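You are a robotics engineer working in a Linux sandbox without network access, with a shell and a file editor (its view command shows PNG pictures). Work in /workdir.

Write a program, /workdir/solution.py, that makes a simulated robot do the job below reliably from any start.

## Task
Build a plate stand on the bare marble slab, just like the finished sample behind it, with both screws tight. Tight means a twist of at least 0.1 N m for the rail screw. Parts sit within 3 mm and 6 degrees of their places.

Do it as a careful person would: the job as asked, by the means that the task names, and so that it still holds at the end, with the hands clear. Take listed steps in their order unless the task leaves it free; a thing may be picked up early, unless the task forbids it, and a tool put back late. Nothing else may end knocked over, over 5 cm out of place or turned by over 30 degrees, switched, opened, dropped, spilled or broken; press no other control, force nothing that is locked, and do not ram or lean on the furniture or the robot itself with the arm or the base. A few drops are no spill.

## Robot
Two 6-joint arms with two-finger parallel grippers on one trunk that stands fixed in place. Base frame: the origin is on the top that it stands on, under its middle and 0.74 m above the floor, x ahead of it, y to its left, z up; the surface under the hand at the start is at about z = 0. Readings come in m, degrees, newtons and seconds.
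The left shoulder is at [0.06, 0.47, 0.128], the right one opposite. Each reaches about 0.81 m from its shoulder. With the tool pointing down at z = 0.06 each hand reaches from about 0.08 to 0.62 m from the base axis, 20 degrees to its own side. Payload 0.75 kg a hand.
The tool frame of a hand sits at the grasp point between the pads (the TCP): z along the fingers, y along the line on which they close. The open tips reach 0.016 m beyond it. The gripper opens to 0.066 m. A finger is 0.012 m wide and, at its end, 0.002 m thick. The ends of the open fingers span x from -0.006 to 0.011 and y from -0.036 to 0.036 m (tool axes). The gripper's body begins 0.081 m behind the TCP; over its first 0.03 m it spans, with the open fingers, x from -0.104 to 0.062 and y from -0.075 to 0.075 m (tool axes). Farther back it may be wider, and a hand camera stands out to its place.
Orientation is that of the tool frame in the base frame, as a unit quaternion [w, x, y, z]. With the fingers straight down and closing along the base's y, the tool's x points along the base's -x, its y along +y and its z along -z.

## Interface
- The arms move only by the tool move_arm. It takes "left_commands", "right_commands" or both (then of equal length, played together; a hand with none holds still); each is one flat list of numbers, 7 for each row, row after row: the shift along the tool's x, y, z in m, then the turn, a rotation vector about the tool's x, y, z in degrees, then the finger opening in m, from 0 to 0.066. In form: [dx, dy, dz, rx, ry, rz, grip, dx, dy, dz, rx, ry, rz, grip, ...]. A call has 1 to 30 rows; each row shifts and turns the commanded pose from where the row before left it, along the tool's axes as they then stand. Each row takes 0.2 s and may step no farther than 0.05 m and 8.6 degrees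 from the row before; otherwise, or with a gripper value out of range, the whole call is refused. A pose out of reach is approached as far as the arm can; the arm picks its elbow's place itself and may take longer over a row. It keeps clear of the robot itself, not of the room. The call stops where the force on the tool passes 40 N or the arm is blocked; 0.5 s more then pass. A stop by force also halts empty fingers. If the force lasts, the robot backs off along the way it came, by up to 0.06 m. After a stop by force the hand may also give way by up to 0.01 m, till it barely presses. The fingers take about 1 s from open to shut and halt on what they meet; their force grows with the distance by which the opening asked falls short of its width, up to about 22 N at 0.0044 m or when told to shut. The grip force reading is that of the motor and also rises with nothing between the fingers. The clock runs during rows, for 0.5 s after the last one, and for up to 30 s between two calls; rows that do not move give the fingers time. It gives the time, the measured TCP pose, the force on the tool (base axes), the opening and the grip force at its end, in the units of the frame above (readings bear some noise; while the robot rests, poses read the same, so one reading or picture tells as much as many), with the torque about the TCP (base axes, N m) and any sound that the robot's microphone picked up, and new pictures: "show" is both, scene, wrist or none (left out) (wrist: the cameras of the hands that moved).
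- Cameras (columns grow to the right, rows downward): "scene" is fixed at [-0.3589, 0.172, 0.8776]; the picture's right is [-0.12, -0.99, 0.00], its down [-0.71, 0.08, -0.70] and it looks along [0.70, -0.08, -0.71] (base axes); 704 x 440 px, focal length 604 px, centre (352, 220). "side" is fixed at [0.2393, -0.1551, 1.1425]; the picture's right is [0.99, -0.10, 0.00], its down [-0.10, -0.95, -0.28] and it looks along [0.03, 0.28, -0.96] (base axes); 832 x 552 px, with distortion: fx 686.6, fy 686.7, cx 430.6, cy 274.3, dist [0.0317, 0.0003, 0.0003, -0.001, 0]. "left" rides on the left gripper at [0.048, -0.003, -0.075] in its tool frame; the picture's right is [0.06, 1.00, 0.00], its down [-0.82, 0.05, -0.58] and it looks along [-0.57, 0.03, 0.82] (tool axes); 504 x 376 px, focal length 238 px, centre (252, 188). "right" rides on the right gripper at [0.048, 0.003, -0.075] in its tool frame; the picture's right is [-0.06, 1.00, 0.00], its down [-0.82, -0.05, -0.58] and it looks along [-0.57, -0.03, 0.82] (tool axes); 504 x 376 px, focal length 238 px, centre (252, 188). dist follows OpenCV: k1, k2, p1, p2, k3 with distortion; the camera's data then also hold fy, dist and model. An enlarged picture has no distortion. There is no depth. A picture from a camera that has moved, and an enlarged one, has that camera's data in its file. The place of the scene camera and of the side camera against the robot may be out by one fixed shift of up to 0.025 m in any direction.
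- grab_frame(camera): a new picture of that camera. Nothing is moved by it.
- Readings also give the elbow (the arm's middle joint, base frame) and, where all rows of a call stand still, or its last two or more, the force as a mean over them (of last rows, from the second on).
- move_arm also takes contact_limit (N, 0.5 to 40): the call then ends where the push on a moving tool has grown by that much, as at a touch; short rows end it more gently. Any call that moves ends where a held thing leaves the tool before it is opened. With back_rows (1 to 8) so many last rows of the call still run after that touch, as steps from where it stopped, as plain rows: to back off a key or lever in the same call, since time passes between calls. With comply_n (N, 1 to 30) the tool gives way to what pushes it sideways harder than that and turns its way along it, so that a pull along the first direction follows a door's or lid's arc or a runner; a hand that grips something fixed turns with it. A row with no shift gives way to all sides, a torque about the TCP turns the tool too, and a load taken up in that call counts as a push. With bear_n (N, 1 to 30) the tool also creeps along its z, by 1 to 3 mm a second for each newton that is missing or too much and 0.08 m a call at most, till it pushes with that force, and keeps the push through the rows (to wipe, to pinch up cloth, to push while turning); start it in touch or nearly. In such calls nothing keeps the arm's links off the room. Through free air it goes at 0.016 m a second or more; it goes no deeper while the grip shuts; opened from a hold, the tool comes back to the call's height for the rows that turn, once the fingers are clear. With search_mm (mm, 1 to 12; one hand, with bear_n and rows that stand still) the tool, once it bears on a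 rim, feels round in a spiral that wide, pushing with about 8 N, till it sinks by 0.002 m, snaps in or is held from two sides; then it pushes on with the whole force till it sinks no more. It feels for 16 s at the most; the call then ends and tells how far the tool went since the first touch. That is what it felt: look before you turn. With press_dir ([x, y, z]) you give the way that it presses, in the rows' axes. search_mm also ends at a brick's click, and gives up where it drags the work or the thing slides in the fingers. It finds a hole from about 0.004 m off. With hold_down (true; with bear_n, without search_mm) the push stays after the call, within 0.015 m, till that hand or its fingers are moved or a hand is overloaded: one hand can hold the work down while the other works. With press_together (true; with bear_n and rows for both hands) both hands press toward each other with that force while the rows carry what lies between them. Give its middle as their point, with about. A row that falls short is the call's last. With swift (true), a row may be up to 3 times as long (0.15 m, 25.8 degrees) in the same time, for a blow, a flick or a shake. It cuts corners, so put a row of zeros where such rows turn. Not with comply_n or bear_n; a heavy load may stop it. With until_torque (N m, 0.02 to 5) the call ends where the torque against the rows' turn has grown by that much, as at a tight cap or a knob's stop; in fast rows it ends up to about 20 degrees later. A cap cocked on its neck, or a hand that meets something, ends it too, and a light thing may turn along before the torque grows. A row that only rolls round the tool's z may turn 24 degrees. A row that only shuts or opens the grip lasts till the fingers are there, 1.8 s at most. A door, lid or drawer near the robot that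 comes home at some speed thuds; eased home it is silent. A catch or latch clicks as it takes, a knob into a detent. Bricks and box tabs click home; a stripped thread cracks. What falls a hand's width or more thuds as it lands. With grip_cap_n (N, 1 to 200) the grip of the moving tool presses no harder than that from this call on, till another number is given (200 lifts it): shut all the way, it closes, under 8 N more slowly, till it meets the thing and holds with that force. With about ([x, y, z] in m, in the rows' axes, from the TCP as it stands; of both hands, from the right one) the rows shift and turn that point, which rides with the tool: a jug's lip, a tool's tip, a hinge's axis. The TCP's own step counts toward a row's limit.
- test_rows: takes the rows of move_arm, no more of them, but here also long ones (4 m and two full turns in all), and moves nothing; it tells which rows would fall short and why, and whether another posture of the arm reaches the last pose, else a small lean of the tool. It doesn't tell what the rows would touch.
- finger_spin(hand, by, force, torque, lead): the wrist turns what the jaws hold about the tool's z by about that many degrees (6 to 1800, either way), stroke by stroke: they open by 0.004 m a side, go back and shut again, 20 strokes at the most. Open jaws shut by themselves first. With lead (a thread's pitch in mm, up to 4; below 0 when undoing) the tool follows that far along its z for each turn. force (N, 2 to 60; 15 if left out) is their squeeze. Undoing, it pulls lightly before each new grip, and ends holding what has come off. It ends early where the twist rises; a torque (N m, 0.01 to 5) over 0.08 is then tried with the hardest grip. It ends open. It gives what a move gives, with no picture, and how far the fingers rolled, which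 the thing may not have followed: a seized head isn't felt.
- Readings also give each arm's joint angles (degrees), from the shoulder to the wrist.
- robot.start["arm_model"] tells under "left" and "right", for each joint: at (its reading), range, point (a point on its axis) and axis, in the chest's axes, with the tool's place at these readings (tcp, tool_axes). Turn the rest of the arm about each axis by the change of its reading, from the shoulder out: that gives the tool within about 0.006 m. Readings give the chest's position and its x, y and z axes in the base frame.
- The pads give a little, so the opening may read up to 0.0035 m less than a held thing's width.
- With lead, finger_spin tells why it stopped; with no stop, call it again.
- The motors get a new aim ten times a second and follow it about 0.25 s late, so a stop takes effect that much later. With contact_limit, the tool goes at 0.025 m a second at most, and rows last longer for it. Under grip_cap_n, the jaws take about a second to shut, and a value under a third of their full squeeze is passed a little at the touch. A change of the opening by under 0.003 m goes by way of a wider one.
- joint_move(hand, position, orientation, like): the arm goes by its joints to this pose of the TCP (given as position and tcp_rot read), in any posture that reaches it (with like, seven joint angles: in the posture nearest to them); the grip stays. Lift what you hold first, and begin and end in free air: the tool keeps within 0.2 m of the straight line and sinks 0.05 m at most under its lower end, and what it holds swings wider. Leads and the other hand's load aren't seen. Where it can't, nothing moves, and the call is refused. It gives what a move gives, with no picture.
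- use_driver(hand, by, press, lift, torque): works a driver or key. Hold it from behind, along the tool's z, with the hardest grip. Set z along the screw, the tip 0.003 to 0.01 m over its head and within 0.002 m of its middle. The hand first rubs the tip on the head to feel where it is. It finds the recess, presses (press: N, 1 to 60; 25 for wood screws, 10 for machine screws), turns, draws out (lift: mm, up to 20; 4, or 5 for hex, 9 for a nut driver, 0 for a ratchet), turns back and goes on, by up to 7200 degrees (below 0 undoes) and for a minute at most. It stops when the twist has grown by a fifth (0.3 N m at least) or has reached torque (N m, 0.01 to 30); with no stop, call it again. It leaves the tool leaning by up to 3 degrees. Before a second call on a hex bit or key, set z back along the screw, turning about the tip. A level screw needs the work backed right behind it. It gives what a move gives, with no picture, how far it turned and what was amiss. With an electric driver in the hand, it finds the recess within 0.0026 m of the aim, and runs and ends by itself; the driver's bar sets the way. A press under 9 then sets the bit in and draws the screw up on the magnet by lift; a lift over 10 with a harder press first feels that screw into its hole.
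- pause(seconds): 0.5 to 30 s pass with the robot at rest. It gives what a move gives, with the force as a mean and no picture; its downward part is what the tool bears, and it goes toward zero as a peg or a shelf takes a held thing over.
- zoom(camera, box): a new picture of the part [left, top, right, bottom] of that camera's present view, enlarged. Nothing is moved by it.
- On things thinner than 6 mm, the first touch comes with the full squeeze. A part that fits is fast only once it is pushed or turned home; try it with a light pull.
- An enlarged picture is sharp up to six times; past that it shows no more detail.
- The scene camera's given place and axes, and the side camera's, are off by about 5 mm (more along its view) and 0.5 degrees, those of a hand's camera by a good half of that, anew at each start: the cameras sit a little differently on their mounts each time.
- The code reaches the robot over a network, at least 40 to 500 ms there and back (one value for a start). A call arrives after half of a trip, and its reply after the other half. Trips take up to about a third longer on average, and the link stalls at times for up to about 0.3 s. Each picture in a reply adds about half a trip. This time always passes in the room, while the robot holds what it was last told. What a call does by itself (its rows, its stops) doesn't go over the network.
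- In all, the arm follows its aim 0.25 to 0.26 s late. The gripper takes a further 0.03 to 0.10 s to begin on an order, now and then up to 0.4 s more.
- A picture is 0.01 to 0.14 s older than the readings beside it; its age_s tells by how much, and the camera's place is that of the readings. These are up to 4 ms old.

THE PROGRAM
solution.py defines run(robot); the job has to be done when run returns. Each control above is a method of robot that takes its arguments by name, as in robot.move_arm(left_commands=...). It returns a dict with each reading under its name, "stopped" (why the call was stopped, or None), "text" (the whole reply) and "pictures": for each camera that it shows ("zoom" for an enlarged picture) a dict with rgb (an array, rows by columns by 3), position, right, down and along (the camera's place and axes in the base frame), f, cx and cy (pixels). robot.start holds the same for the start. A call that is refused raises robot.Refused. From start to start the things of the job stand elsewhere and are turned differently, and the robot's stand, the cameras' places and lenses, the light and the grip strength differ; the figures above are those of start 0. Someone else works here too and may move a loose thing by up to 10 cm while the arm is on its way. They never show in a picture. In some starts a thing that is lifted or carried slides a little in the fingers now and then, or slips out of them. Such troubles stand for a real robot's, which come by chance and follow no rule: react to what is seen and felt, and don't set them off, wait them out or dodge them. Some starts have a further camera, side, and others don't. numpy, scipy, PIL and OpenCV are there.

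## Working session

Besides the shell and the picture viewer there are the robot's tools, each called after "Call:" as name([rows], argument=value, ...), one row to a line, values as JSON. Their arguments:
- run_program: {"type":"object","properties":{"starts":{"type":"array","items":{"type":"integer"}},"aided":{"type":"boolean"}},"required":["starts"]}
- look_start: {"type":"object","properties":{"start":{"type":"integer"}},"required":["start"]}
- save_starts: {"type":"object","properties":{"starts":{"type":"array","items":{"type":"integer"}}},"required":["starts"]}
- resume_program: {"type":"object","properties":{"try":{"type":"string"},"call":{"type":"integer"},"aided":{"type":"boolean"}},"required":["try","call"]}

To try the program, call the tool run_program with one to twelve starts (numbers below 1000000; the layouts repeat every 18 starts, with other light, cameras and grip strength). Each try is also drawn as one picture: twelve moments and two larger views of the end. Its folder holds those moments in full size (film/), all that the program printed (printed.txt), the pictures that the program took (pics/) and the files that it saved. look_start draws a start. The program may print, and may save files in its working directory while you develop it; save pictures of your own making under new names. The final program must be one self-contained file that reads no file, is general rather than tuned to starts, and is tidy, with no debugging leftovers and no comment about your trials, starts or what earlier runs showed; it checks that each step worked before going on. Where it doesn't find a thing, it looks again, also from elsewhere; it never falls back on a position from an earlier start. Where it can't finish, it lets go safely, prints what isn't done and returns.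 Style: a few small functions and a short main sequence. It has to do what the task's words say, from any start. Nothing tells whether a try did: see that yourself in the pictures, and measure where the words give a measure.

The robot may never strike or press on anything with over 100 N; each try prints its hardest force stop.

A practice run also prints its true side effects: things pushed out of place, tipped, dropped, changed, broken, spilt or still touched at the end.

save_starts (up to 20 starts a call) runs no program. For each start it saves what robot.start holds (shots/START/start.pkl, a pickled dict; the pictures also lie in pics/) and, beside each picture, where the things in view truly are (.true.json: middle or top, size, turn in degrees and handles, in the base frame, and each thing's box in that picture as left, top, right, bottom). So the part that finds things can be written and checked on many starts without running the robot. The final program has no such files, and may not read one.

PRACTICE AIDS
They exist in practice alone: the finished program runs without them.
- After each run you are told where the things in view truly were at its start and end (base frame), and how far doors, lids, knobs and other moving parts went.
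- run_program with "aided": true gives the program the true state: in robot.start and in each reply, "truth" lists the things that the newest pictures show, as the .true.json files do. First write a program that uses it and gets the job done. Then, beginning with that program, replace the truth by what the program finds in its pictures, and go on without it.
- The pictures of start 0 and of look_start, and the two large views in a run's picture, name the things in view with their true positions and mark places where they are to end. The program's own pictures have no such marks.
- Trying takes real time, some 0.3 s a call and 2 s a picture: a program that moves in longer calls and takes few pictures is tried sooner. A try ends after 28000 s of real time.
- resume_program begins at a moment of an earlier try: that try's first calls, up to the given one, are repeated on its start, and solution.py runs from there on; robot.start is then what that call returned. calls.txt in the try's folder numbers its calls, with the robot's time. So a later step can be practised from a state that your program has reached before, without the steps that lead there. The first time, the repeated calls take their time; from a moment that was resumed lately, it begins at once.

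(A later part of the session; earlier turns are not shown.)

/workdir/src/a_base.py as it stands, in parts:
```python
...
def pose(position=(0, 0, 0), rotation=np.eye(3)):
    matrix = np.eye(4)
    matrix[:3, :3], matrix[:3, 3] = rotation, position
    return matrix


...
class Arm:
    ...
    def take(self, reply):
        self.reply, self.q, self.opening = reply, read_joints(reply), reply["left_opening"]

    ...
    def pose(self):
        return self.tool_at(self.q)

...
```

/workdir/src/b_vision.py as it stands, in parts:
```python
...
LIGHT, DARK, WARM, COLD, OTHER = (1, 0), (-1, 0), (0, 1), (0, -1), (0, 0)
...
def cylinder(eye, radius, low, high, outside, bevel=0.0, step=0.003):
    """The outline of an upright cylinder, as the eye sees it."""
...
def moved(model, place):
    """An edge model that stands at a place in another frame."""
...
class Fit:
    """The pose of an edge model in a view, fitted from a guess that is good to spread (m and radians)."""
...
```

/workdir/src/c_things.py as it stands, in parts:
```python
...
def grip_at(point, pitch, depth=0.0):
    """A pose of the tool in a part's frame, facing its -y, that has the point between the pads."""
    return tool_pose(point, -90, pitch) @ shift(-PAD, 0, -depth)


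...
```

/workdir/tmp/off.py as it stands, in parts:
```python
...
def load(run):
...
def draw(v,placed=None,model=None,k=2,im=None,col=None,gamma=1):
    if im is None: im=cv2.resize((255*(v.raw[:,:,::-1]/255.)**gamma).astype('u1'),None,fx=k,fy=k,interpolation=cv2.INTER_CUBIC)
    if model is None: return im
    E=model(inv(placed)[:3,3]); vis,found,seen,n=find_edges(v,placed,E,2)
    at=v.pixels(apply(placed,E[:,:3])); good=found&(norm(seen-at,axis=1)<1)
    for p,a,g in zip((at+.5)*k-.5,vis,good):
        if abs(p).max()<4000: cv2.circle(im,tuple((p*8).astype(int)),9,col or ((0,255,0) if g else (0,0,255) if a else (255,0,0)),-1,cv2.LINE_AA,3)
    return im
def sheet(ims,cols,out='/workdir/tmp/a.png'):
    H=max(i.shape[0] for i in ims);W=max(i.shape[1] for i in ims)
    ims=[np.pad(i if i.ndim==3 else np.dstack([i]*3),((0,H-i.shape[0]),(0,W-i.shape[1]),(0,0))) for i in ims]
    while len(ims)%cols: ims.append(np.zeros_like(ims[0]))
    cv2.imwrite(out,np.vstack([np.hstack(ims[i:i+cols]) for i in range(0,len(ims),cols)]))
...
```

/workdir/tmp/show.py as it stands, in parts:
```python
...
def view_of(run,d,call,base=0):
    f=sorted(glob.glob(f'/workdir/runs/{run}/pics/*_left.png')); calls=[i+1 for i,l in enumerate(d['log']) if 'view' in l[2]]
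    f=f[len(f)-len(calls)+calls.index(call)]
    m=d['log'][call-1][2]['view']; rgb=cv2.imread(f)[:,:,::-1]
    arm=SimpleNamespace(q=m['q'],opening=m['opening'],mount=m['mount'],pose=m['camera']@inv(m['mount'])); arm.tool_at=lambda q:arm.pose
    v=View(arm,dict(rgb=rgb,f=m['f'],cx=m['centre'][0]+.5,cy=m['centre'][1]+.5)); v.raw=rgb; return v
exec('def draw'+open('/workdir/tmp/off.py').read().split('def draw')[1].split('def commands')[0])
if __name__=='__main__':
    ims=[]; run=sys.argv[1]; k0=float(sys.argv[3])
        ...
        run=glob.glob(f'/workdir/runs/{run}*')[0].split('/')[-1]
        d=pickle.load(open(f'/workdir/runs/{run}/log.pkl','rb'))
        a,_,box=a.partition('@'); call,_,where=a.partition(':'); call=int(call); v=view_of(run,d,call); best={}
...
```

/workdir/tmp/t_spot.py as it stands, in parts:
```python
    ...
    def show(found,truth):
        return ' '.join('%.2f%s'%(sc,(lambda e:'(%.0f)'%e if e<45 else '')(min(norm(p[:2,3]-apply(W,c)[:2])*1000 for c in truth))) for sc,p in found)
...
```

View /workdir/tmp/a.png

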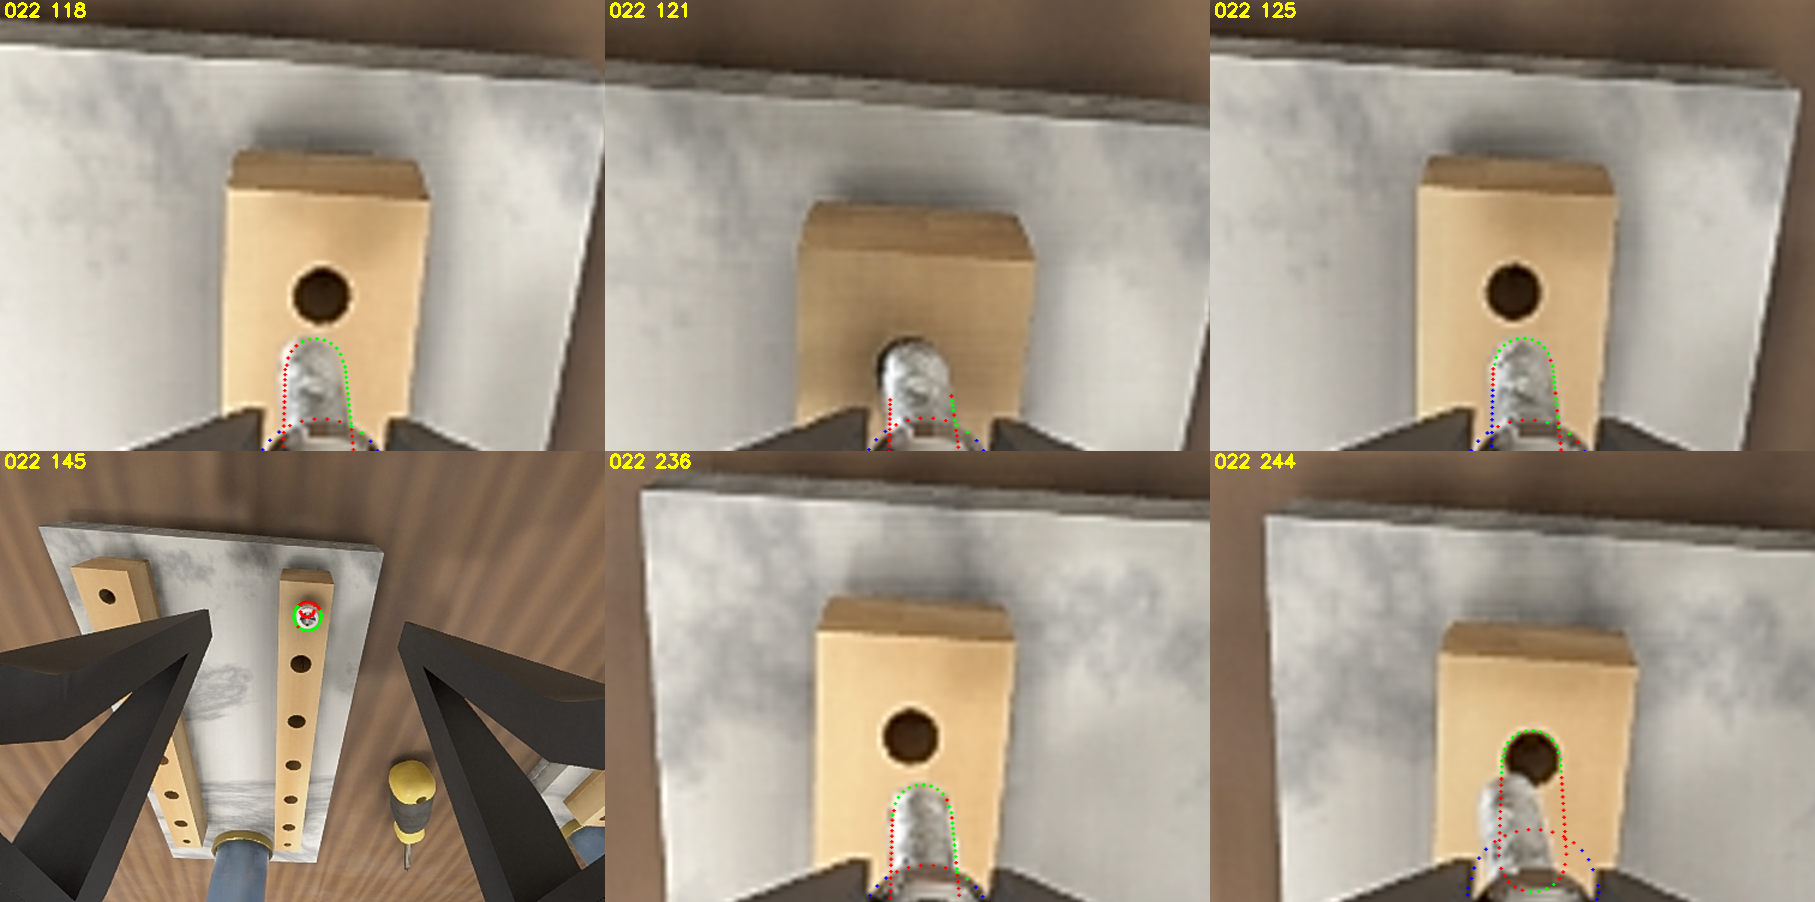

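```bash
cd /workdir; cut -c1-170 runs/022_start9/trace.txt | sed -n 18,110p; python3 tmp/show.py 022_start0 2 1.7 70 95 022_start9/74 022_start4/74 || true
```

```text
62    refit rail True 148 0.89 [-0.1  0.   0.5 -0.  -0.  -0.1]
67    holding op 21.6 33.4
71    in hand 119 0.81 [-0.1  0.  -0.1  0.1 -0.   0.1] true [294.  77.] z[54. 75.] tilt 0 yaw -90.0
71    refit slab True 33 0.94 [ 0.3 -0.1 -0.1 -0.  -0.  -0. ]
72      to [ 0.  0. 19.] at [ 0.8 -0.3 21. ] F [1.2, -2.1, 2.9] op 21.6
73      to [0. 0. 9.] at [ 0.7 -0.7 10.9] F [1.8, 0.6, 3.7] op 21.6
74    in hand 133 0.90 [ 0.  -0.3 -0.1 -2.  -0.  -0.1] true [293.  79.] z[23. 52.] tilt 2 yaw -90.0
74    lower False 14.1
76    in hand 128 0.87 [-0.  -0.   0.  -0.1 -0.   0. ] true [293.  79.] z[36. 66.] tilt 2 yaw -90.0
76    refit slab False 25 0.89 [-0.3  0.1  0.   0.   0.   0.1]
77      to [-0.  0. 19.] at [ 1.  -0.2 19.2] F [-3.8, 7.1, -0.6] op 21.6
78      to [-0.  0.  9.] at [ 1.1 -1.5 11.3] F [2.3, -2.4, 3.1] op 21.6
79    in hand 137 0.93 [-0.  -0.4 -0.2 -2.5  0.   0.2] true [292.  80.] z[21. 52.] tilt 3 yaw -90.0
79    lower False 14.0
81    in hand 122 0.83 [-0.   0.   0.1 -0.1 -0.   0. ] true [291.  80.] z[35. 66.] tilt 3 yaw -90.0
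81    refit slab False 24 0.89 [-0.3 -0.1  0.2 -0.   0.   0.1]
82      to [ 0.  -0.4 19. ] at [-0.3 -1.1 18.3] F [-5.2, 7.2, -1.9] op 21.6
83      to [ 0.  -0.4  9. ] at [ 0.8 -2.1 12.3] F [0.3, -0.6, 4.1] op 21.6
84    in hand 130 0.88 [ 0.  -0.2 -0.1 -1.4  0.  -0.1] true [293.  78.] z[25. 53.] tilt 2 yaw -90.0
84    lower False 14.5
86    in hand 126 0.85 [ 0.  -0.1 -0.1 -0.5 -0.   0. ] true [293.  79.] z[39. 68.] tilt 2 yaw -90.0
86    refit slab True 26 0.90 [-0.4 -0.3  0.1 -0.  -0.   0. ]
87      to [ 0.3  0.4 19. ] at [ 0.6  0.8 21.5] F [-3.3, 6.8, -1.2] op 21.6
88      to [0.3 0.4 9. ] at [ 1.2 -0.4 10.2] F [1.5, -1.2, 4.2] op 21.6
89    in hand 130 0.89 [ 0.  -0.3 -0.2 -2.3 -0.  -0.1] true [293.  79.] z[22. 52.] tilt 2 yaw -90.0
89    lower False 13.8
91    in hand 124 0.86 [ 0.   0.   0.  -0.1 -0.   0. ] true [293.  79.] z[38. 67.] tilt 2 yaw -90.0
91    refit slab True 27 0.90 [-0.1 -0.2  0.1 -0.  -0.   0.1]
92      to [-0.7 -0.1 19. ] at [-0.1  0.4 18.2] F [-4.3, 8.7, -2.2] op 21.6
93      to [-0.7 -0.1  9. ] at [ 0.3 -0.5 11.6] F [1.2, -1.1, 4.6] op 21.6
94    in hand 130 0.90 [-0.  -0.2 -0.1 -1.6 -0.  -0. ] true [292.  79.] z[24. 52.] tilt 2 yaw -90.0
94    lower False 14.0
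96    in hand 120 0.83 [ 0.  -0.1 -0.1 -0.2 -0.   0. ] true [292.  80.] z[40. 69.] tilt 2 yaw -90.0
96    refit slab True 29 0.88 [ 0.2 -0.   0.   0.  -0.  -0. ]
97      to [ 0.7 -0.4 19. ] at [ 0.1 -1.  18.6] F [-4.2, 8.0, -1.0] op 21.6
98      to [ 0.7 -0.4  9. ] at [ 1.  -2.8 11.4] F [0.2, -0.4, 4.3] op 21.3
99    in hand 130 0.91 [ 0.  -0.2 -0.2 -2.1 -0.  -0.1] true [293.  77.] z[23. 53.] tilt 2 yaw -90.0
99    lower False 14.6
101    in hand 132 0.92 [ 0.  -0.  -0.1 -0.5 -0.   0. ] true [294.  76.] z[37. 67.] tilt 3 yaw -90.0
101    refit slab True 29 0.91 [ 0.1 -0.1  0.1 -0.   0.  -0. ]
102      to [-0.2  0.9 19. ] at [-0.7  0.5 20.5] F [-3.8, 8.0, -1.9] op 21.3
103      to [-0.2  0.9  9. ] at [ 1.2 -0.5 11. ] F [1.4, -1.0, 5.3] op 21.3
104    in hand 121 0.85 [ 0.  -0.3 -0.4 -2.3  0.  -0.1] true [293.  79.] z[23. 52.] tilt 2 yaw -90.0
104    lower False 14.1
106    in hand 129 0.91 [ 0.  -0.1 -0.1 -0.2 -0.   0. ] true [294.  78.] z[39. 69.] tilt 2 yaw -90.0
106    refit slab True 31 0.91 [-0.1  0.2  0.1 -0.  -0.   0. ]
107      to [-0.5 -0.9 19. ] at [ 0.4 -1.2 17.8] F [-4.6, 8.3, -0.7] op 21.3
108      to [-0.5 -0.9  9. ] at [-0.  -2.8 11.6] F [-0.5, 0.9, 3.7] op 21.3
109    in hand 129 0.90 [ 0.  -0.4 -0.4 -3.  -0.   0.2] true [292.  77.] z[20. 53.] tilt 3 yaw -90.0
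109    lower False 14.7
111    in hand 128 0.89 [ 0.  -0.  -0.  -0.2 -0.   0. ] true [292.  78.] z[35. 67.] tilt 3 yaw -89.0
111    refit slab True 29 0.85 [ 0.   0.3  0.1 -0.   0.   0. ]
112      to [ 1.   0.4 19. ] at [ 0.2  1.3 19. ] F [-4.8, 8.3, -1.8] op 21.3
113      to [1.  0.4 9. ] at [ 0.6 -0.  11.7] F [-0.5, -0.1, 3.7] op 21.3
114    in hand 130 0.92 [ 0.  -0.2 -0.2 -1.4  0.  -0. ] true [293.  80.] z[24. 50.] tilt 1 yaw -90.0
114    lower False 12.2
116    in hand 129 0.91 [-0.  0.  0.  0.  0. -0.] true [293.  79.] z[40. 66.] tilt 2 yaw -90.0
116    refit slab True 28 0.78 [-0.   0.5 -0.1 -0.   0.  -0. ]
117      to [-1.   0.4 19. ] at [-2.3 -0.1 18.6] F [-4.8, 8.1, -0.9] op 21.6
118      to [-1.   0.4  9. ] at [-1.4 -1.2 10.7] F [0.0, -1.9, 3.5] op 21.6
119    in hand 124 0.87 [-0.  -0.4 -0.3 -2.4  0.  -0.2] true [291.  79.] z[22. 53.] tilt 3 yaw -90.0
119    lower False 14.5
121    in hand 127 0.89 [ 0.  -0.  -0.  -0.3  0.   0. ] true [291.  79.] z[37. 69.] tilt 3 yaw -90.0
121    refit slab True 31 0.91 [-0.1 -0.3 -0.1 -0.1 -0.  -0. ]
122      to [ 0.5 -1.1 19. ] at [ 0.  -1.7 19.6] F [-3.4, 7.6, -1.7] op 21.6
123      to [ 0.5 -1.1  9. ] at [ 0.4 -2.9 12. ] F [1.2, -3.3, 2.3] op 21.6
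124    in hand 132 0.93 [ 0.  -0.2 -0.1 -1.5 -0.   0.1] true [293.  77.] z[25. 53.] tilt 2 yaw -90.0
124    lower False 14.3
126    in hand 129 0.91 [-0.  -0.1 -0.1 -0.3 -0.   0. ] true [293.  77.] z[41. 70.] tilt 2 yaw -90.0
126    refit slab True 34 0.89 [ 0.1 -0.3 -0.1 -0.  -0.  -0. ]
127      to [ 0.4  1.2 19. ] at [ 0.8  0.  22.2] F [-2.6, 5.5, 1.6] op 21.6
128      to [0.4 1.2 9. ] at [ 0.8 -0.2 12. ] F [1.7, -2.1, 3.6] op 21.6
129    in hand 126 0.88 [-0.  -0.2 -0.1 -1.2  0.   0. ] true [292.  80.] z[26. 52.] tilt 1 yaw -90.0
129    lower False 13.7
131    in hand 124 0.87 [-0.  -0.   0.  -0.2  0.   0. ] true [293.  80.] z[43. 69.] tilt 2 yaw -90.0
131    refit slab True 34 0.87 [ 0.1  0.4 -0.2 -0.  -0.   0.1]
132      to [-1.1 -0.7 19. ] at [-0.9 -0.6 19.3] F [-5.1, 10.4, -1.5] op 21.6
133      to [-1.1 -0.7  9. ] at [-1.5 -1.7 10.4] F [-1.8, 0.4, 3.0] op 21.6
134    in hand 122 0.86 [-0.  -0.4 -0.2 -2.5 -0.   0.1] true [291.  78.] z[22. 53.] tilt 3 yaw -90.0
134    lower False 14.6
136    in hand 125 0.88 [-0.  -0.  -0.1 -0.2 -0.   0. ] true [291.  79.] z[38. 69.] tilt 3 yaw -90.0
136    refit slab True 31 0.84 [-0.1 -0.3 -0.1 -0.1 -0.1 -0. ]
137      to [ 1.4 -0.3 19. ] at [-0.  -1.1 20. ] F [-5.0, 9.7, -0.8] op 21.6
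138      to [ 1.4 -0.3  9. ] at [ 1.5 -1.8 11.9] F [0.2, -2.1, 3.7] op 21.6
139    in hand 128 0.94 [ 0.  -0.3 -0.1 -1.8 -0.   0. ] true [294.  78.] z[24. 53.] tilt 2 yaw -90.0
139    lower False 14.5
141    in hand 120 0.89 [ 0.  -0.1 -0.1 -0.7  0.   0. ] true [294.  77.] z[39. 71.] tilt 3 yaw -90.0
141    refit slab True 34 0.85 [ 0.   0.  -0.2 -0.  -0.  -0. ]
142      to [-0.8  1.2 19. ] at [-1.3  0.8 20.4] F [-4.1, 8.6, -0.7] op 21.6
143      to [-0.8  1.2  9. ] at [-0.5  0.6  8.4] F [1.2, -2.1, 3.2] op 21.6
144    in hand 122 0.90 [-0.  -0.   0.  -0.2  0.   0. ] true [292.  80.] z[25. 46.] tilt 0 yaw -90.0
145      to [-0.8  1.2  4. ] at [ 0.3 -0.1  6.6] F [1.3, 0.3, 6.7] op 21.6
146      to [-0.8  1.2 -1. ] at [0.8 0.4 1.8] F [1.6, -2.6, 6.0] op 21.6Traceback (most recent call last):
  File "/workdir/tmp/show.py", line 18, in <module>
    a,_,box=a.partition('@'); call,_,where=a.partition(':'); call=int(call); v=view_of(run,d,call); best={}
                                                                               ~~~~~~~^^^^^^^^^^^^
  File "/workdir/tmp/show.py", line 7, in view_of
    f=f[len(f)-len(calls)+calls.index(call)]
                          ~~~~~~~~~~~^^^^^^
ValueError: 74 is not in list
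```

```bash
cd /workdir; python3 tmp/show.py 022_start0 2 1.7 95 98 022_start9/71 74
```

```text
(no output)
```

View /workdir/tmp/a.png

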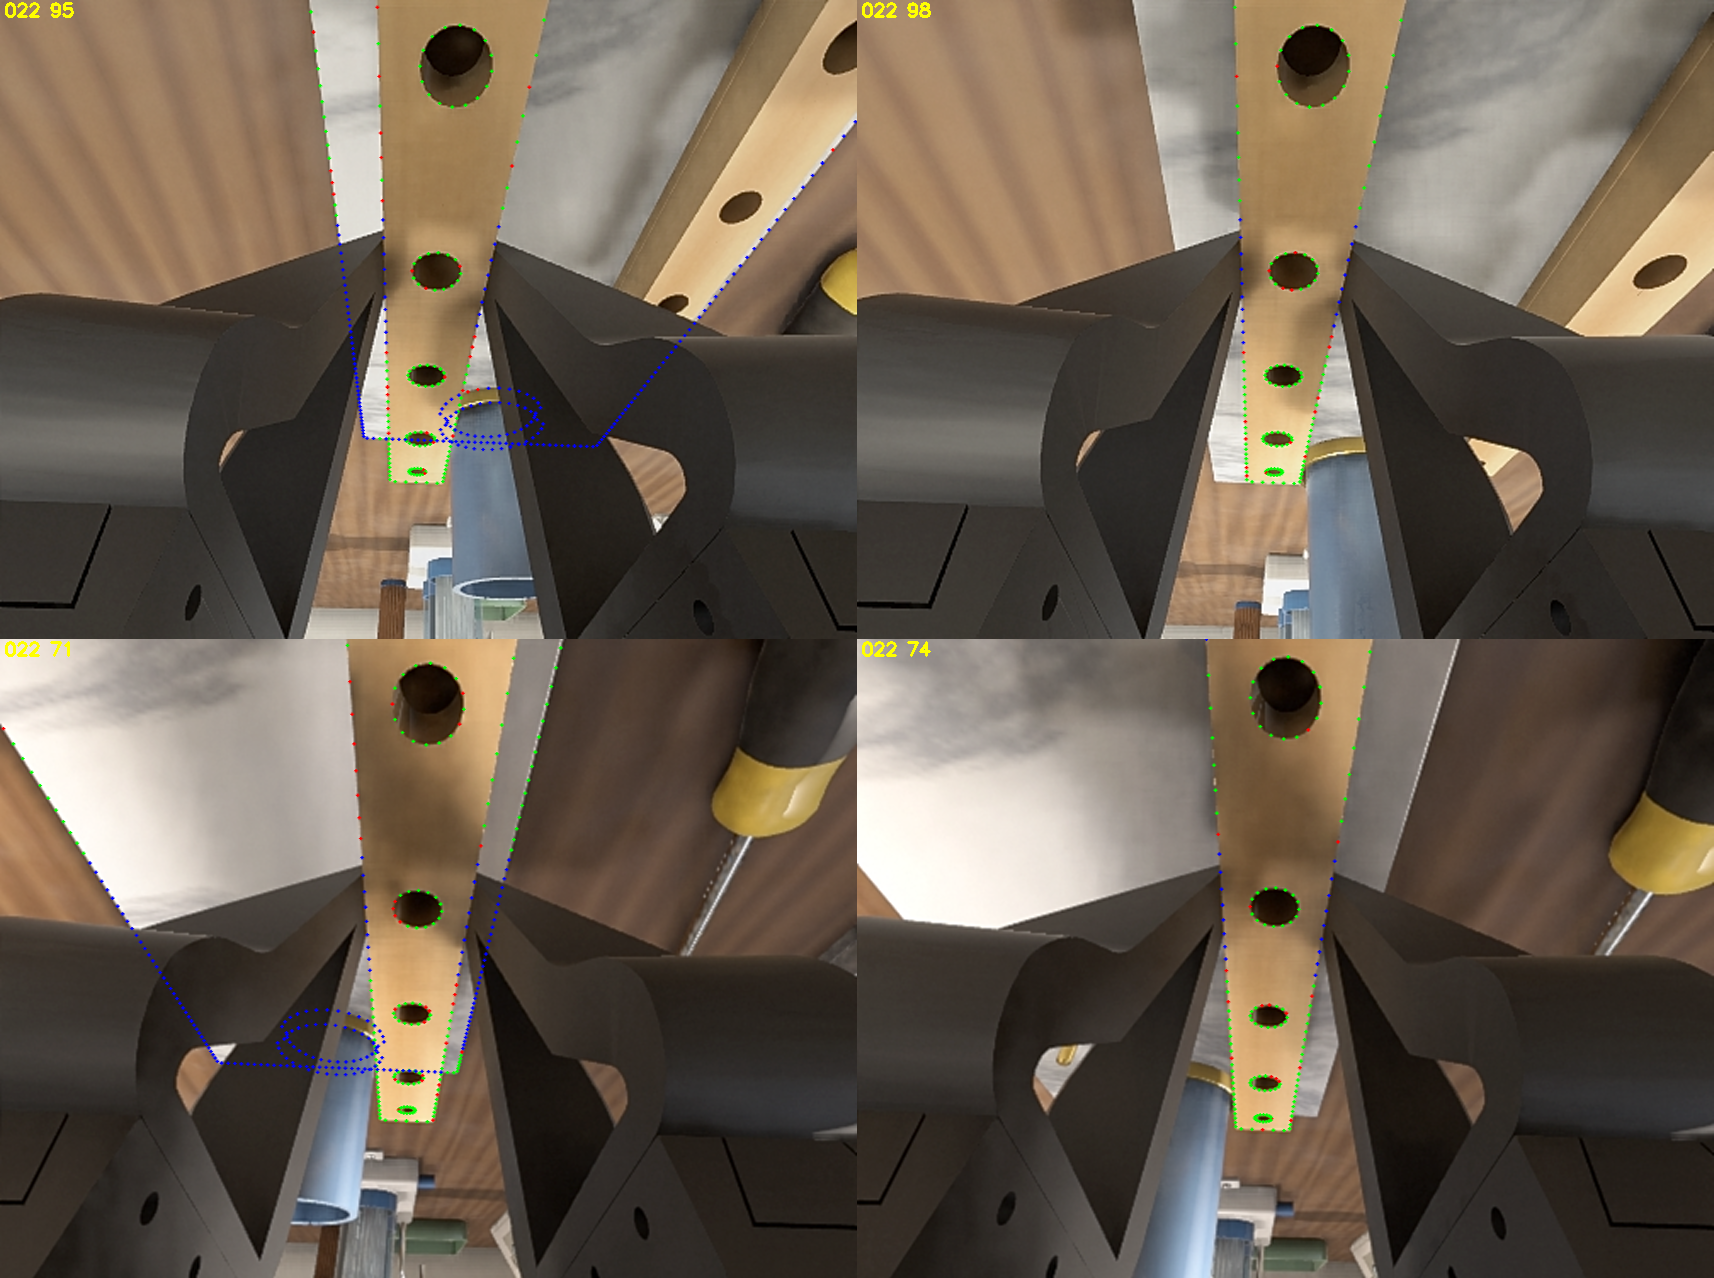

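```bash
cd /workdir; python3 tmp/show.py 022_start0 4 0.95 125:inspect@262,122,70 125:none@262,122,70 236:none@262,122,70 244:none@262,122,70 145:none@257,140,50 222:none@257,140,50 145:sight@257,140,50 222:sight@257,140,50; ls runs/016_start0/pics runs/014_start0/pics | head -60
```

```text
runs/014_start0/pics:
000_left.json
000_left.png
000_right.json
000_right.png
000_scene.json
000_scene.png
000_side.json
000_side.png
003_left.json
003_left.png
006_left.json
006_left.png
008_left.json
008_left.png
011_left.json
011_left.png
014_left.json
014_left.png
016_left.json
016_left.png
019_left.json
019_left.png
022_left.json
022_left.png
024_left.json
024_left.png
028_left.json
028_left.png
037_left.json
037_left.png
043_left.json
043_left.png
048_left.json
048_left.png
053_left.json
053_left.png
062_left.json
062_left.png
068_left.json
068_left.png
073_left.json
073_left.png
078_left.json
078_left.png
081_left.json
081_left.png
088_left.json
088_left.png
089_zoom.json
089_zoom.png
111_left.json
111_left.png
115_left.json
115_left.png
121_left.json
121_left.png
124_left.json
124_left.png
130_left.json
```

View /workdir/tmp/a.png

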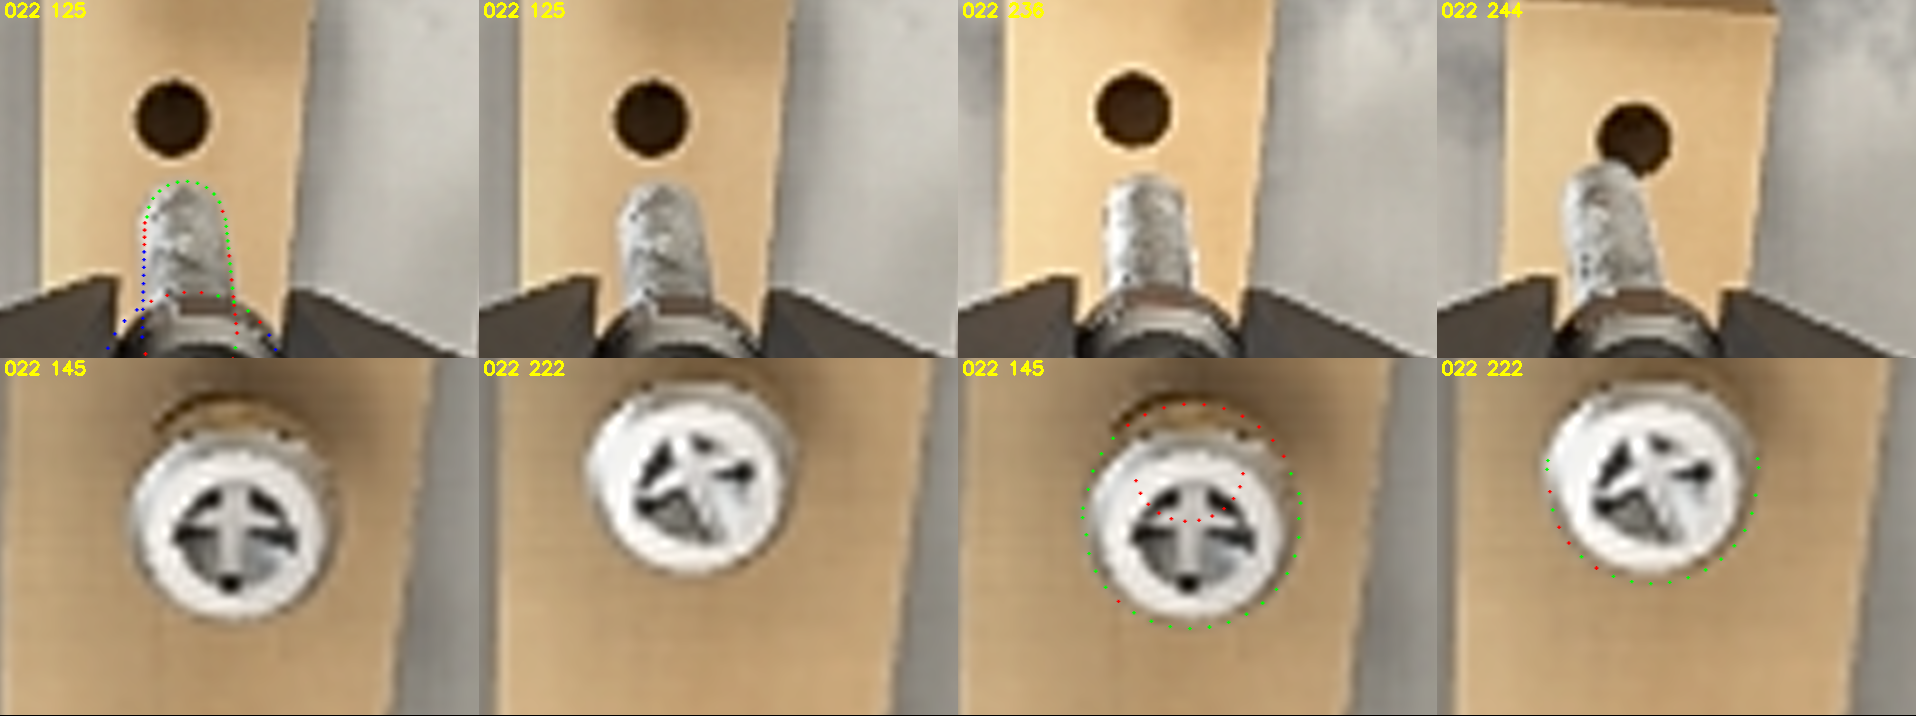

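```bash
cd /workdir; ls runs/*/pics/*zoom.png | head -40; python3 - <<'E'
import glob,cv2,numpy as np
fs=sorted(glob.glob('/workdir/runs/01[4-9]*/pics/*zoom.png'))[:8]
ims=[cv2.resize(cv2.imread(f),(480,360)) for f in fs]
while len(ims)%4: ims.append(0*ims[0])
cv2.imwrite('/workdir/tmp/a.png',np.vstack([np.hstack(ims[i:i+4]) for i in range(0,len(ims),4)]))
E
```

```text
runs/002_start0/pics/001_zoom.png
runs/002_start0/pics/002_zoom.png
runs/002_start0/pics/003_zoom.png
runs/002_start0/pics/004_zoom.png
runs/002_start0/pics/005_zoom.png
runs/002_start0/pics/006_zoom.png
runs/002_start0/pics/007_zoom.png
runs/002_start0/pics/031_zoom.png
runs/002_start0/pics/032_zoom.png
runs/002_start0/pics/033_zoom.png
runs/005_start0/pics/195_zoom.png
runs/005_start0/pics/197_zoom.png
runs/005_start0/pics/200_zoom.png
runs/005_start0/pics/203_zoom.png
runs/005_start0/pics/205_zoom.png
runs/005_start0/pics/207_zoom.png
runs/005_start0/pics/210_zoom.png
runs/005_start0/pics/212_zoom.png
runs/005_start0/pics/214_zoom.png
runs/005_start0/pics/218_zoom.png
runs/014_start0/pics/089_zoom.png
runs/014_start0/pics/131_zoom.png
runs/019_start0/pics/428_zoom.png
runs/019_start0/pics/451_zoom.png
runs/019_start0/pics/474_zoom.png
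runs/019_start0/pics/503_zoom.png
runs/019_start0/pics/532_zoom.png
runs/019_start0/pics/561_zoom.png
```

View /workdir/tmp/a.png

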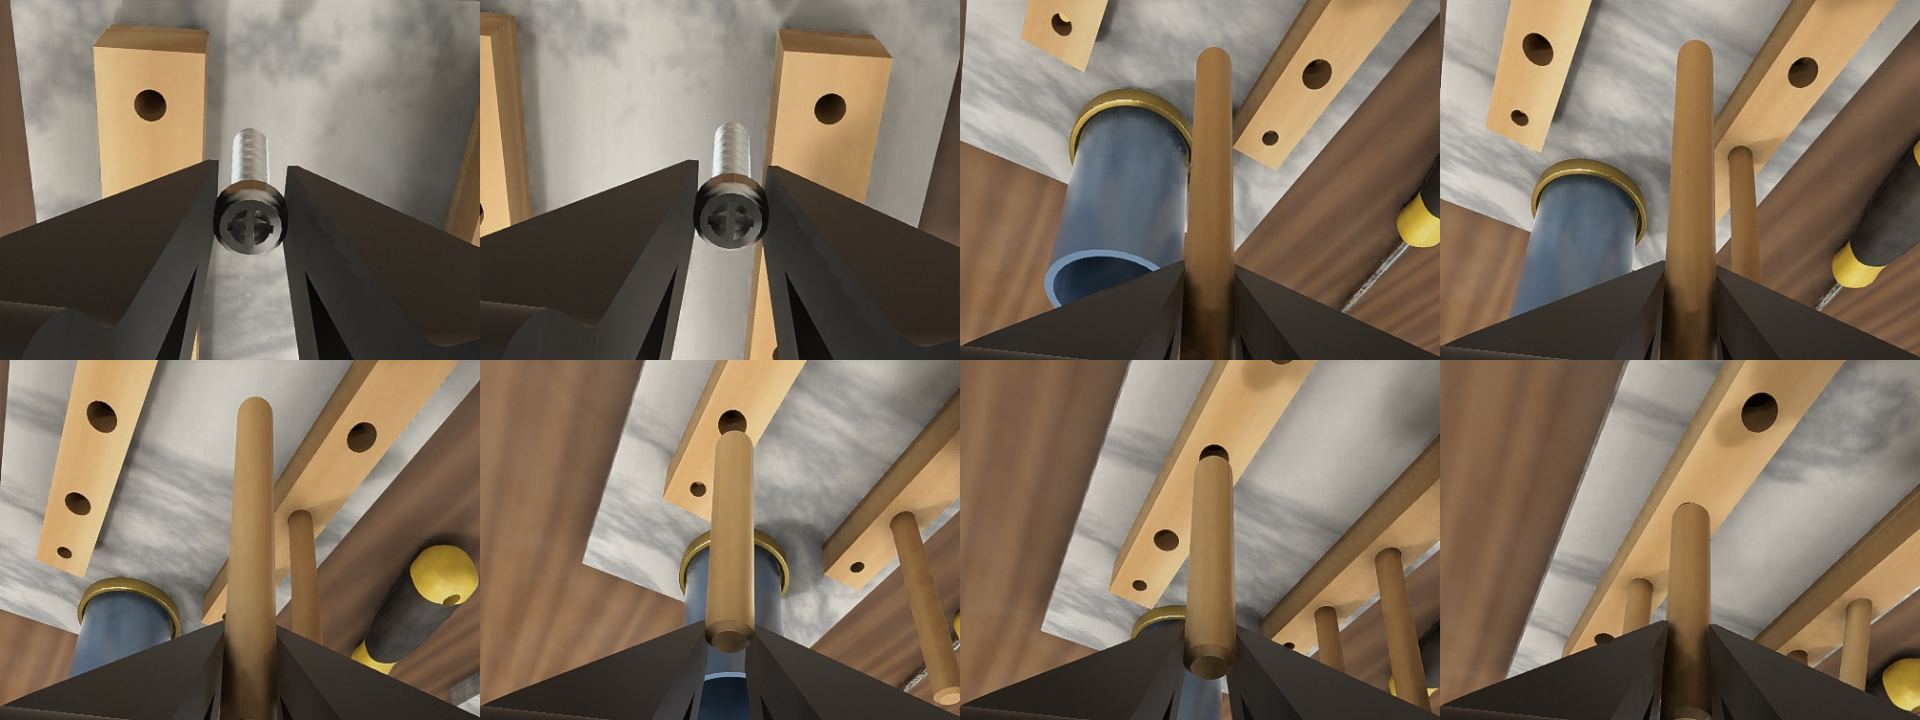

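```bash
cd /workdir; grep -n "screw" runs/022_start4/trace.txt | head -20; grep -A12 "mount screw" runs/022_start9/trace.txt | cut -c1-150 | head -60
cat > tmp/t_screw.py <<'E'
import sys; sys.argv=['x']
exec(open('/workdir/tmp/show.py').read().split("if __name__")[0])
def model(r,pol):
    def edges(eye):
        shank=cylinder(eye,r,0,0.028,pol,0.0008,0.001)
        return np.vstack([shank[shank[:,2]<0.028-0.0055*(eye[2]-0.028)/norm(eye[:2])],cylinder(eye,0.0055,0.028,0.032,WARM,0.0008,0.002)])
    return edges
seat0=inv(grip_at((0,0,0.03),0,0.012))
ims=[]
for run,calls in (('022_start0',(118,125,133,236,244,249)),('022_start4',None),('022_start9',None)):
    d=pickle.load(open(f'/workdir/runs/{run}/log.pkl','rb'))
    calls=calls or sorted({f['call'] for f in d['fits'] if f['where']=='insert/inspect' and abs(d['log'][f['call']-1][2]['left_opening']-.0099)<.0005})[:5]
    for c in calls:
        v=view_of(run,d,c); out=[]
        for r,pol in ((.003,(-1,1)),(.0032,(-1,1)),(.0034,(-1,1)),(.0032,(0,1))):
            f=Fit(v,moved(model(r,pol),seat0),v.arm.pose,np.array([.001,.0005,.001,.04,.05,.005]))
            s=inv(v.arm.pose)@f.pose@seat0
            out.append('%d %.2f g%.2f %s'%(f.count,f.share,f.glare,(s[:3,3]*1000).round(1)))
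            if r==.0032 and pol[0]:
                k=6; im=draw(v,f.placed,moved(model(r,pol),seat0),k=k,gamma=.85); ims.append(im[100*k:170*k,235*k:290*k].copy())
        print(run[4:],c,*out,sep=' | ')
sheet(ims,6)
E
timeout 200 python3 -u tmp/t_screw.py
```

```text
101:148 === mount screw 3
109:164 TROUBLE in inspect : the screw is not seen in the fingers
114:170 TROUBLE in inspect : the screw is not seen in the fingers
119:177 TROUBLE in inspect : the screw is not seen in the fingers
124:184 TROUBLE in inspect : the screw is not seen in the fingers
193 === mount screw 3
194    grip [0] q [ 75.   -0.7 127.7  -0.   52.9 136.6]
198    refit block True 235 0.49 [-0.3 -0.5  0.6  0.2  0.1  0.1]
203    holding op 9.6 33.0
207 TROUBLE in inspect : the screw is not seen in the fingers
212    in hand 28 0.42 [ 0.4  3.7 -5.9  3.2 -0.2 -0. ] true [294. 186.] z[60. 92.] tilt 2 yaw -61.0
212    refit rail True 136 0.85 [ 0.4  0.1  0.2 -0.  -0.   0.1]
213      to [ 0.  0. 27.] at [ 0.5  0.6 28.4] F [6.1, -5.9, 0.1] op 9.6
214      to [ 0.  0. 17.] at [ 0.2  1.9 17. ] F [1.6, -1.2, 3.1] op 9.6
215    in hand 23 0.52 [ 0.1  0.6  0.3  1.  -0.  -0. ] true [294. 184.] z[38. 71.] tilt 3 yaw -61.0
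216      to [-0.  0. 11.] at [-0.6  1.7 11.4] F [0.8, -0.9, 3.7] op 9.6
217      to [-0. -0.  5.] at [0.2 1.5 5.7] F [0.5, -1.1, 2.8] op 9.6
218      to [-0. -0. -1.] at [ 0.   1.6 -0.2] F [1.0, -0.1, 3.3] op 9.6
start0 | 118 | 27 0.66 g-0.03 [ 3.4 -0.9 42.1] | 25 0.66 g-0.04 [ 3.1 -0.9 42.2] | 24 0.65 g-0.03 [ 2.8 -0.9 42.3] | 28 0.76 g-0.04 [ 2.7 -1.  42.3]
start0 | 125 | 24 0.46 g-0.04 [ 3.1 -0.8 42.2] | 30 0.81 g-0.04 [ 2.8 -0.8 42.2] | 26 0.70 g-0.04 [ 2.5 -0.8 42.4] | 30 0.83 g-0.05 [ 2.5 -1.  42.3]
start0 | 133 | 24 0.46 g-0.03 [ 3.5 -0.6 42.1] | 22 0.58 g-0.03 [ 3.3 -0.8 42.1] | 21 0.57 g-0.00 [ 3.  -0.9 42.2] | 28 0.80 g-0.08 [ 2.1 -0.9 42.4]
start0 | 236 | 31 0.60 g-0.04 [ 3.7 -0.3 42.3] | 31 0.62 g-0.04 [ 3.2 -0.3 42.6] | 28 0.76 g-0.03 [ 2.9 -0.5 42.7] | 29 0.78 g-0.07 [ 3.  -0.6 42.7]
start0 | 244 | 28 0.68 g-0.02 [ 3.9 -1.5 42.1] | 31 0.76 g-0.04 [ 3.9 -1.8 42. ] | 33 0.80 g0.02 [ 3.7 -1.9 41.8] | 30 0.73 g-0.02 [ 4.  -2.2 42.1]
start0 | 249 | 27 0.71 g-0.01 [ 3.4 -1.5 42.3] | 30 0.71 g-0.01 [ 4.6 -2.1 41.9] | 32 0.76 g0.02 [ 4.2 -2.  42.2] | 27 0.69 g-0.00 [ 3.7 -2.3 42.2]
start4 | 161 | 30 0.73 g0.01 [ 4.6 -0.6 42.2] | 26 0.63 g-0.00 [ 4.2 -0.7 42.5] | 19 0.47 g-0.02 [ 4.  -0.8 42.4] | 29 0.74 g-0.12 [ 3.9 -0.3 42.5]
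start4 | 167 | 35 0.85 g0.02 [ 4.3 -0.5 42.2] | 33 0.85 g0.02 [ 3.9 -0.6 42.5] | 29 0.76 g-0.01 [ 3.6 -0.7 42.6] | 30 0.79 g-0.07 [ 3.5 -0.5 42.6]
start4 | 174 | 31 0.79 g0.01 [ 4.1 -0.5 42.3] | 24 0.62 g0.00 [ 3.9 -0.5 42.1] | 22 0.56 g-0.00 [ 3.6 -0.6 42.2] | 26 0.67 g-0.07 [ 3.5 -0.4 42.2]
start4 | 181 | 23 0.61 g0.01 [ 3.4 -0.5 41.7] | 17 0.46 g0.01 [ 3.  -0.5 41.8] | 22 0.61 g0.00 [ 2.5 -0.7 42. ] | 18 0.51 g-0.02 [ 2.7 -0.4 42. ]
start9 | 207 | 29 0.63 g0.01 [ 4.7  0.8 42. ] | 31 0.78 g0.01 [ 4.5  1.  42. ] | 32 0.84 g-0.01 [ 4.1  1.  42.3] | 23 0.62 g-0.07 [ 3.6  1.2 42.4]
start9 | 212 | 26 0.57 g0.04 [ 5.1  0.9 41.7] | 28 0.72 g0.01 [ 4.3  1.  41.9] | 27 0.73 g-0.00 [ 3.6  1.  42. ] | 16 0.44 g-0.03 [ 3.5  0.8 42.1]
start9 | 240 | 33 0.66 g-0.00 [ 4.4  0.3 42.4] | 32 0.67 g0.01 [ 4.1  0.5 42.3] | 33 0.87 g-0.01 [ 3.7  0.5 42.7] | 25 0.51 g-0.17 [ 3.5  0.1 42.7]
start9 | 247 | 36 0.68 g0.01 [ 4.5  0.3 41.6] | 30 0.60 g0.01 [ 4.3  0.4 41.8] | 27 0.71 g0.01 [ 3.8  0.5 42.1] | 18 0.38 g-0.01 [ 3.4  0.5 42. ]
```

View /workdir/tmp/a.png

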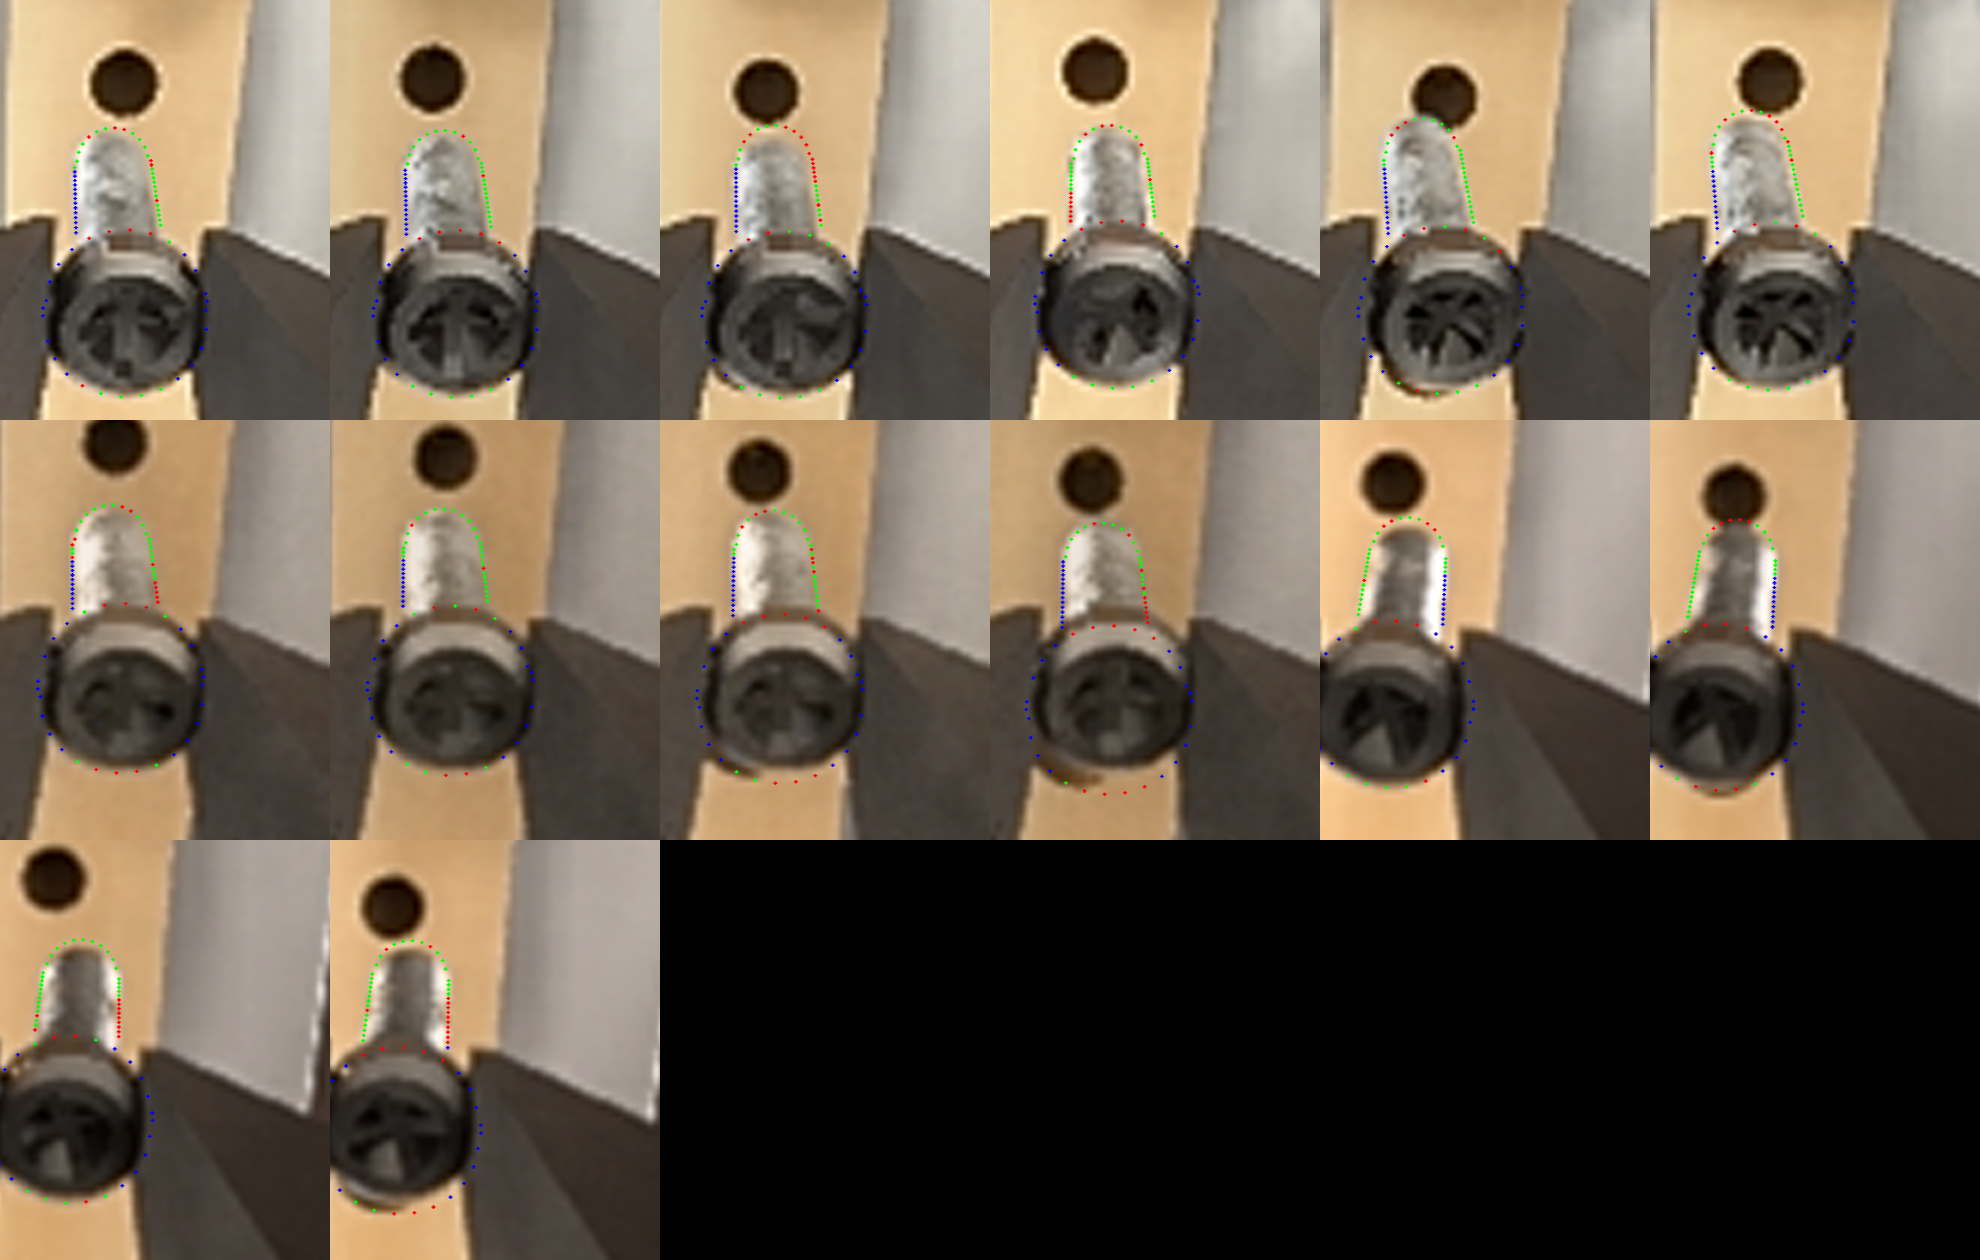

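```bash
cd /workdir; cat runs/014_start0/pics/089_zoom.json | tr -d ' \n'; echo; cat runs/014_start0/pics/088_left.json | tr -d ' \n'; echo; grep -n "^ *89\|^ *88" runs/014_start0/calls.txt | cut -c1-200; python3 -c "
import cv2;print(cv2.imread('/workdir/runs/014_start0/pics/089_zoom.png').shape, cv2.imread('/workdir/runs/019_start0/pics/428_zoom.png').shape)"; grep -n "zoom" runs/019_start0/solution.py runs/014_start0/solution.py | cut -c1-200
```

```text
{"position":[0.3268,0.1788,0.1775],"right":[0.9984,-0.0297,0.0474],"down":[-0.0513,-0.8252,0.5625],"along":[0.0224,-0.564,-0.8255],"f":711.5,"cx":252.0,"cy":322.3,"age_s":0.038}
{"position":[0.3268,0.1788,0.1776],"right":[0.9984,-0.0297,0.0475],"down":[-0.0513,-0.8252,0.5625],"along":[0.0224,-0.564,-0.8254],"f":238.4,"cx":252.0,"cy":188.0,"age_s":0.039}
88:88 145.9 s move_arm
89:89 147.2 s move_arm
(376, 504, 3) (376, 504, 3)
runs/019_start0/solution.py:570:                v = arm.look(); robot.zoom(camera='left', box=[126, 0, 378, 188])
runs/014_start0/solution.py:574:            swing(arm, shift(z=0.09) @ place @ hold); arm.move(shift(-0.02*np.sign(RAIL_X[k]), 0, 0.05) @ place @ hold); arm.look(); robot.zoom(camera='left', box=[168,
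```

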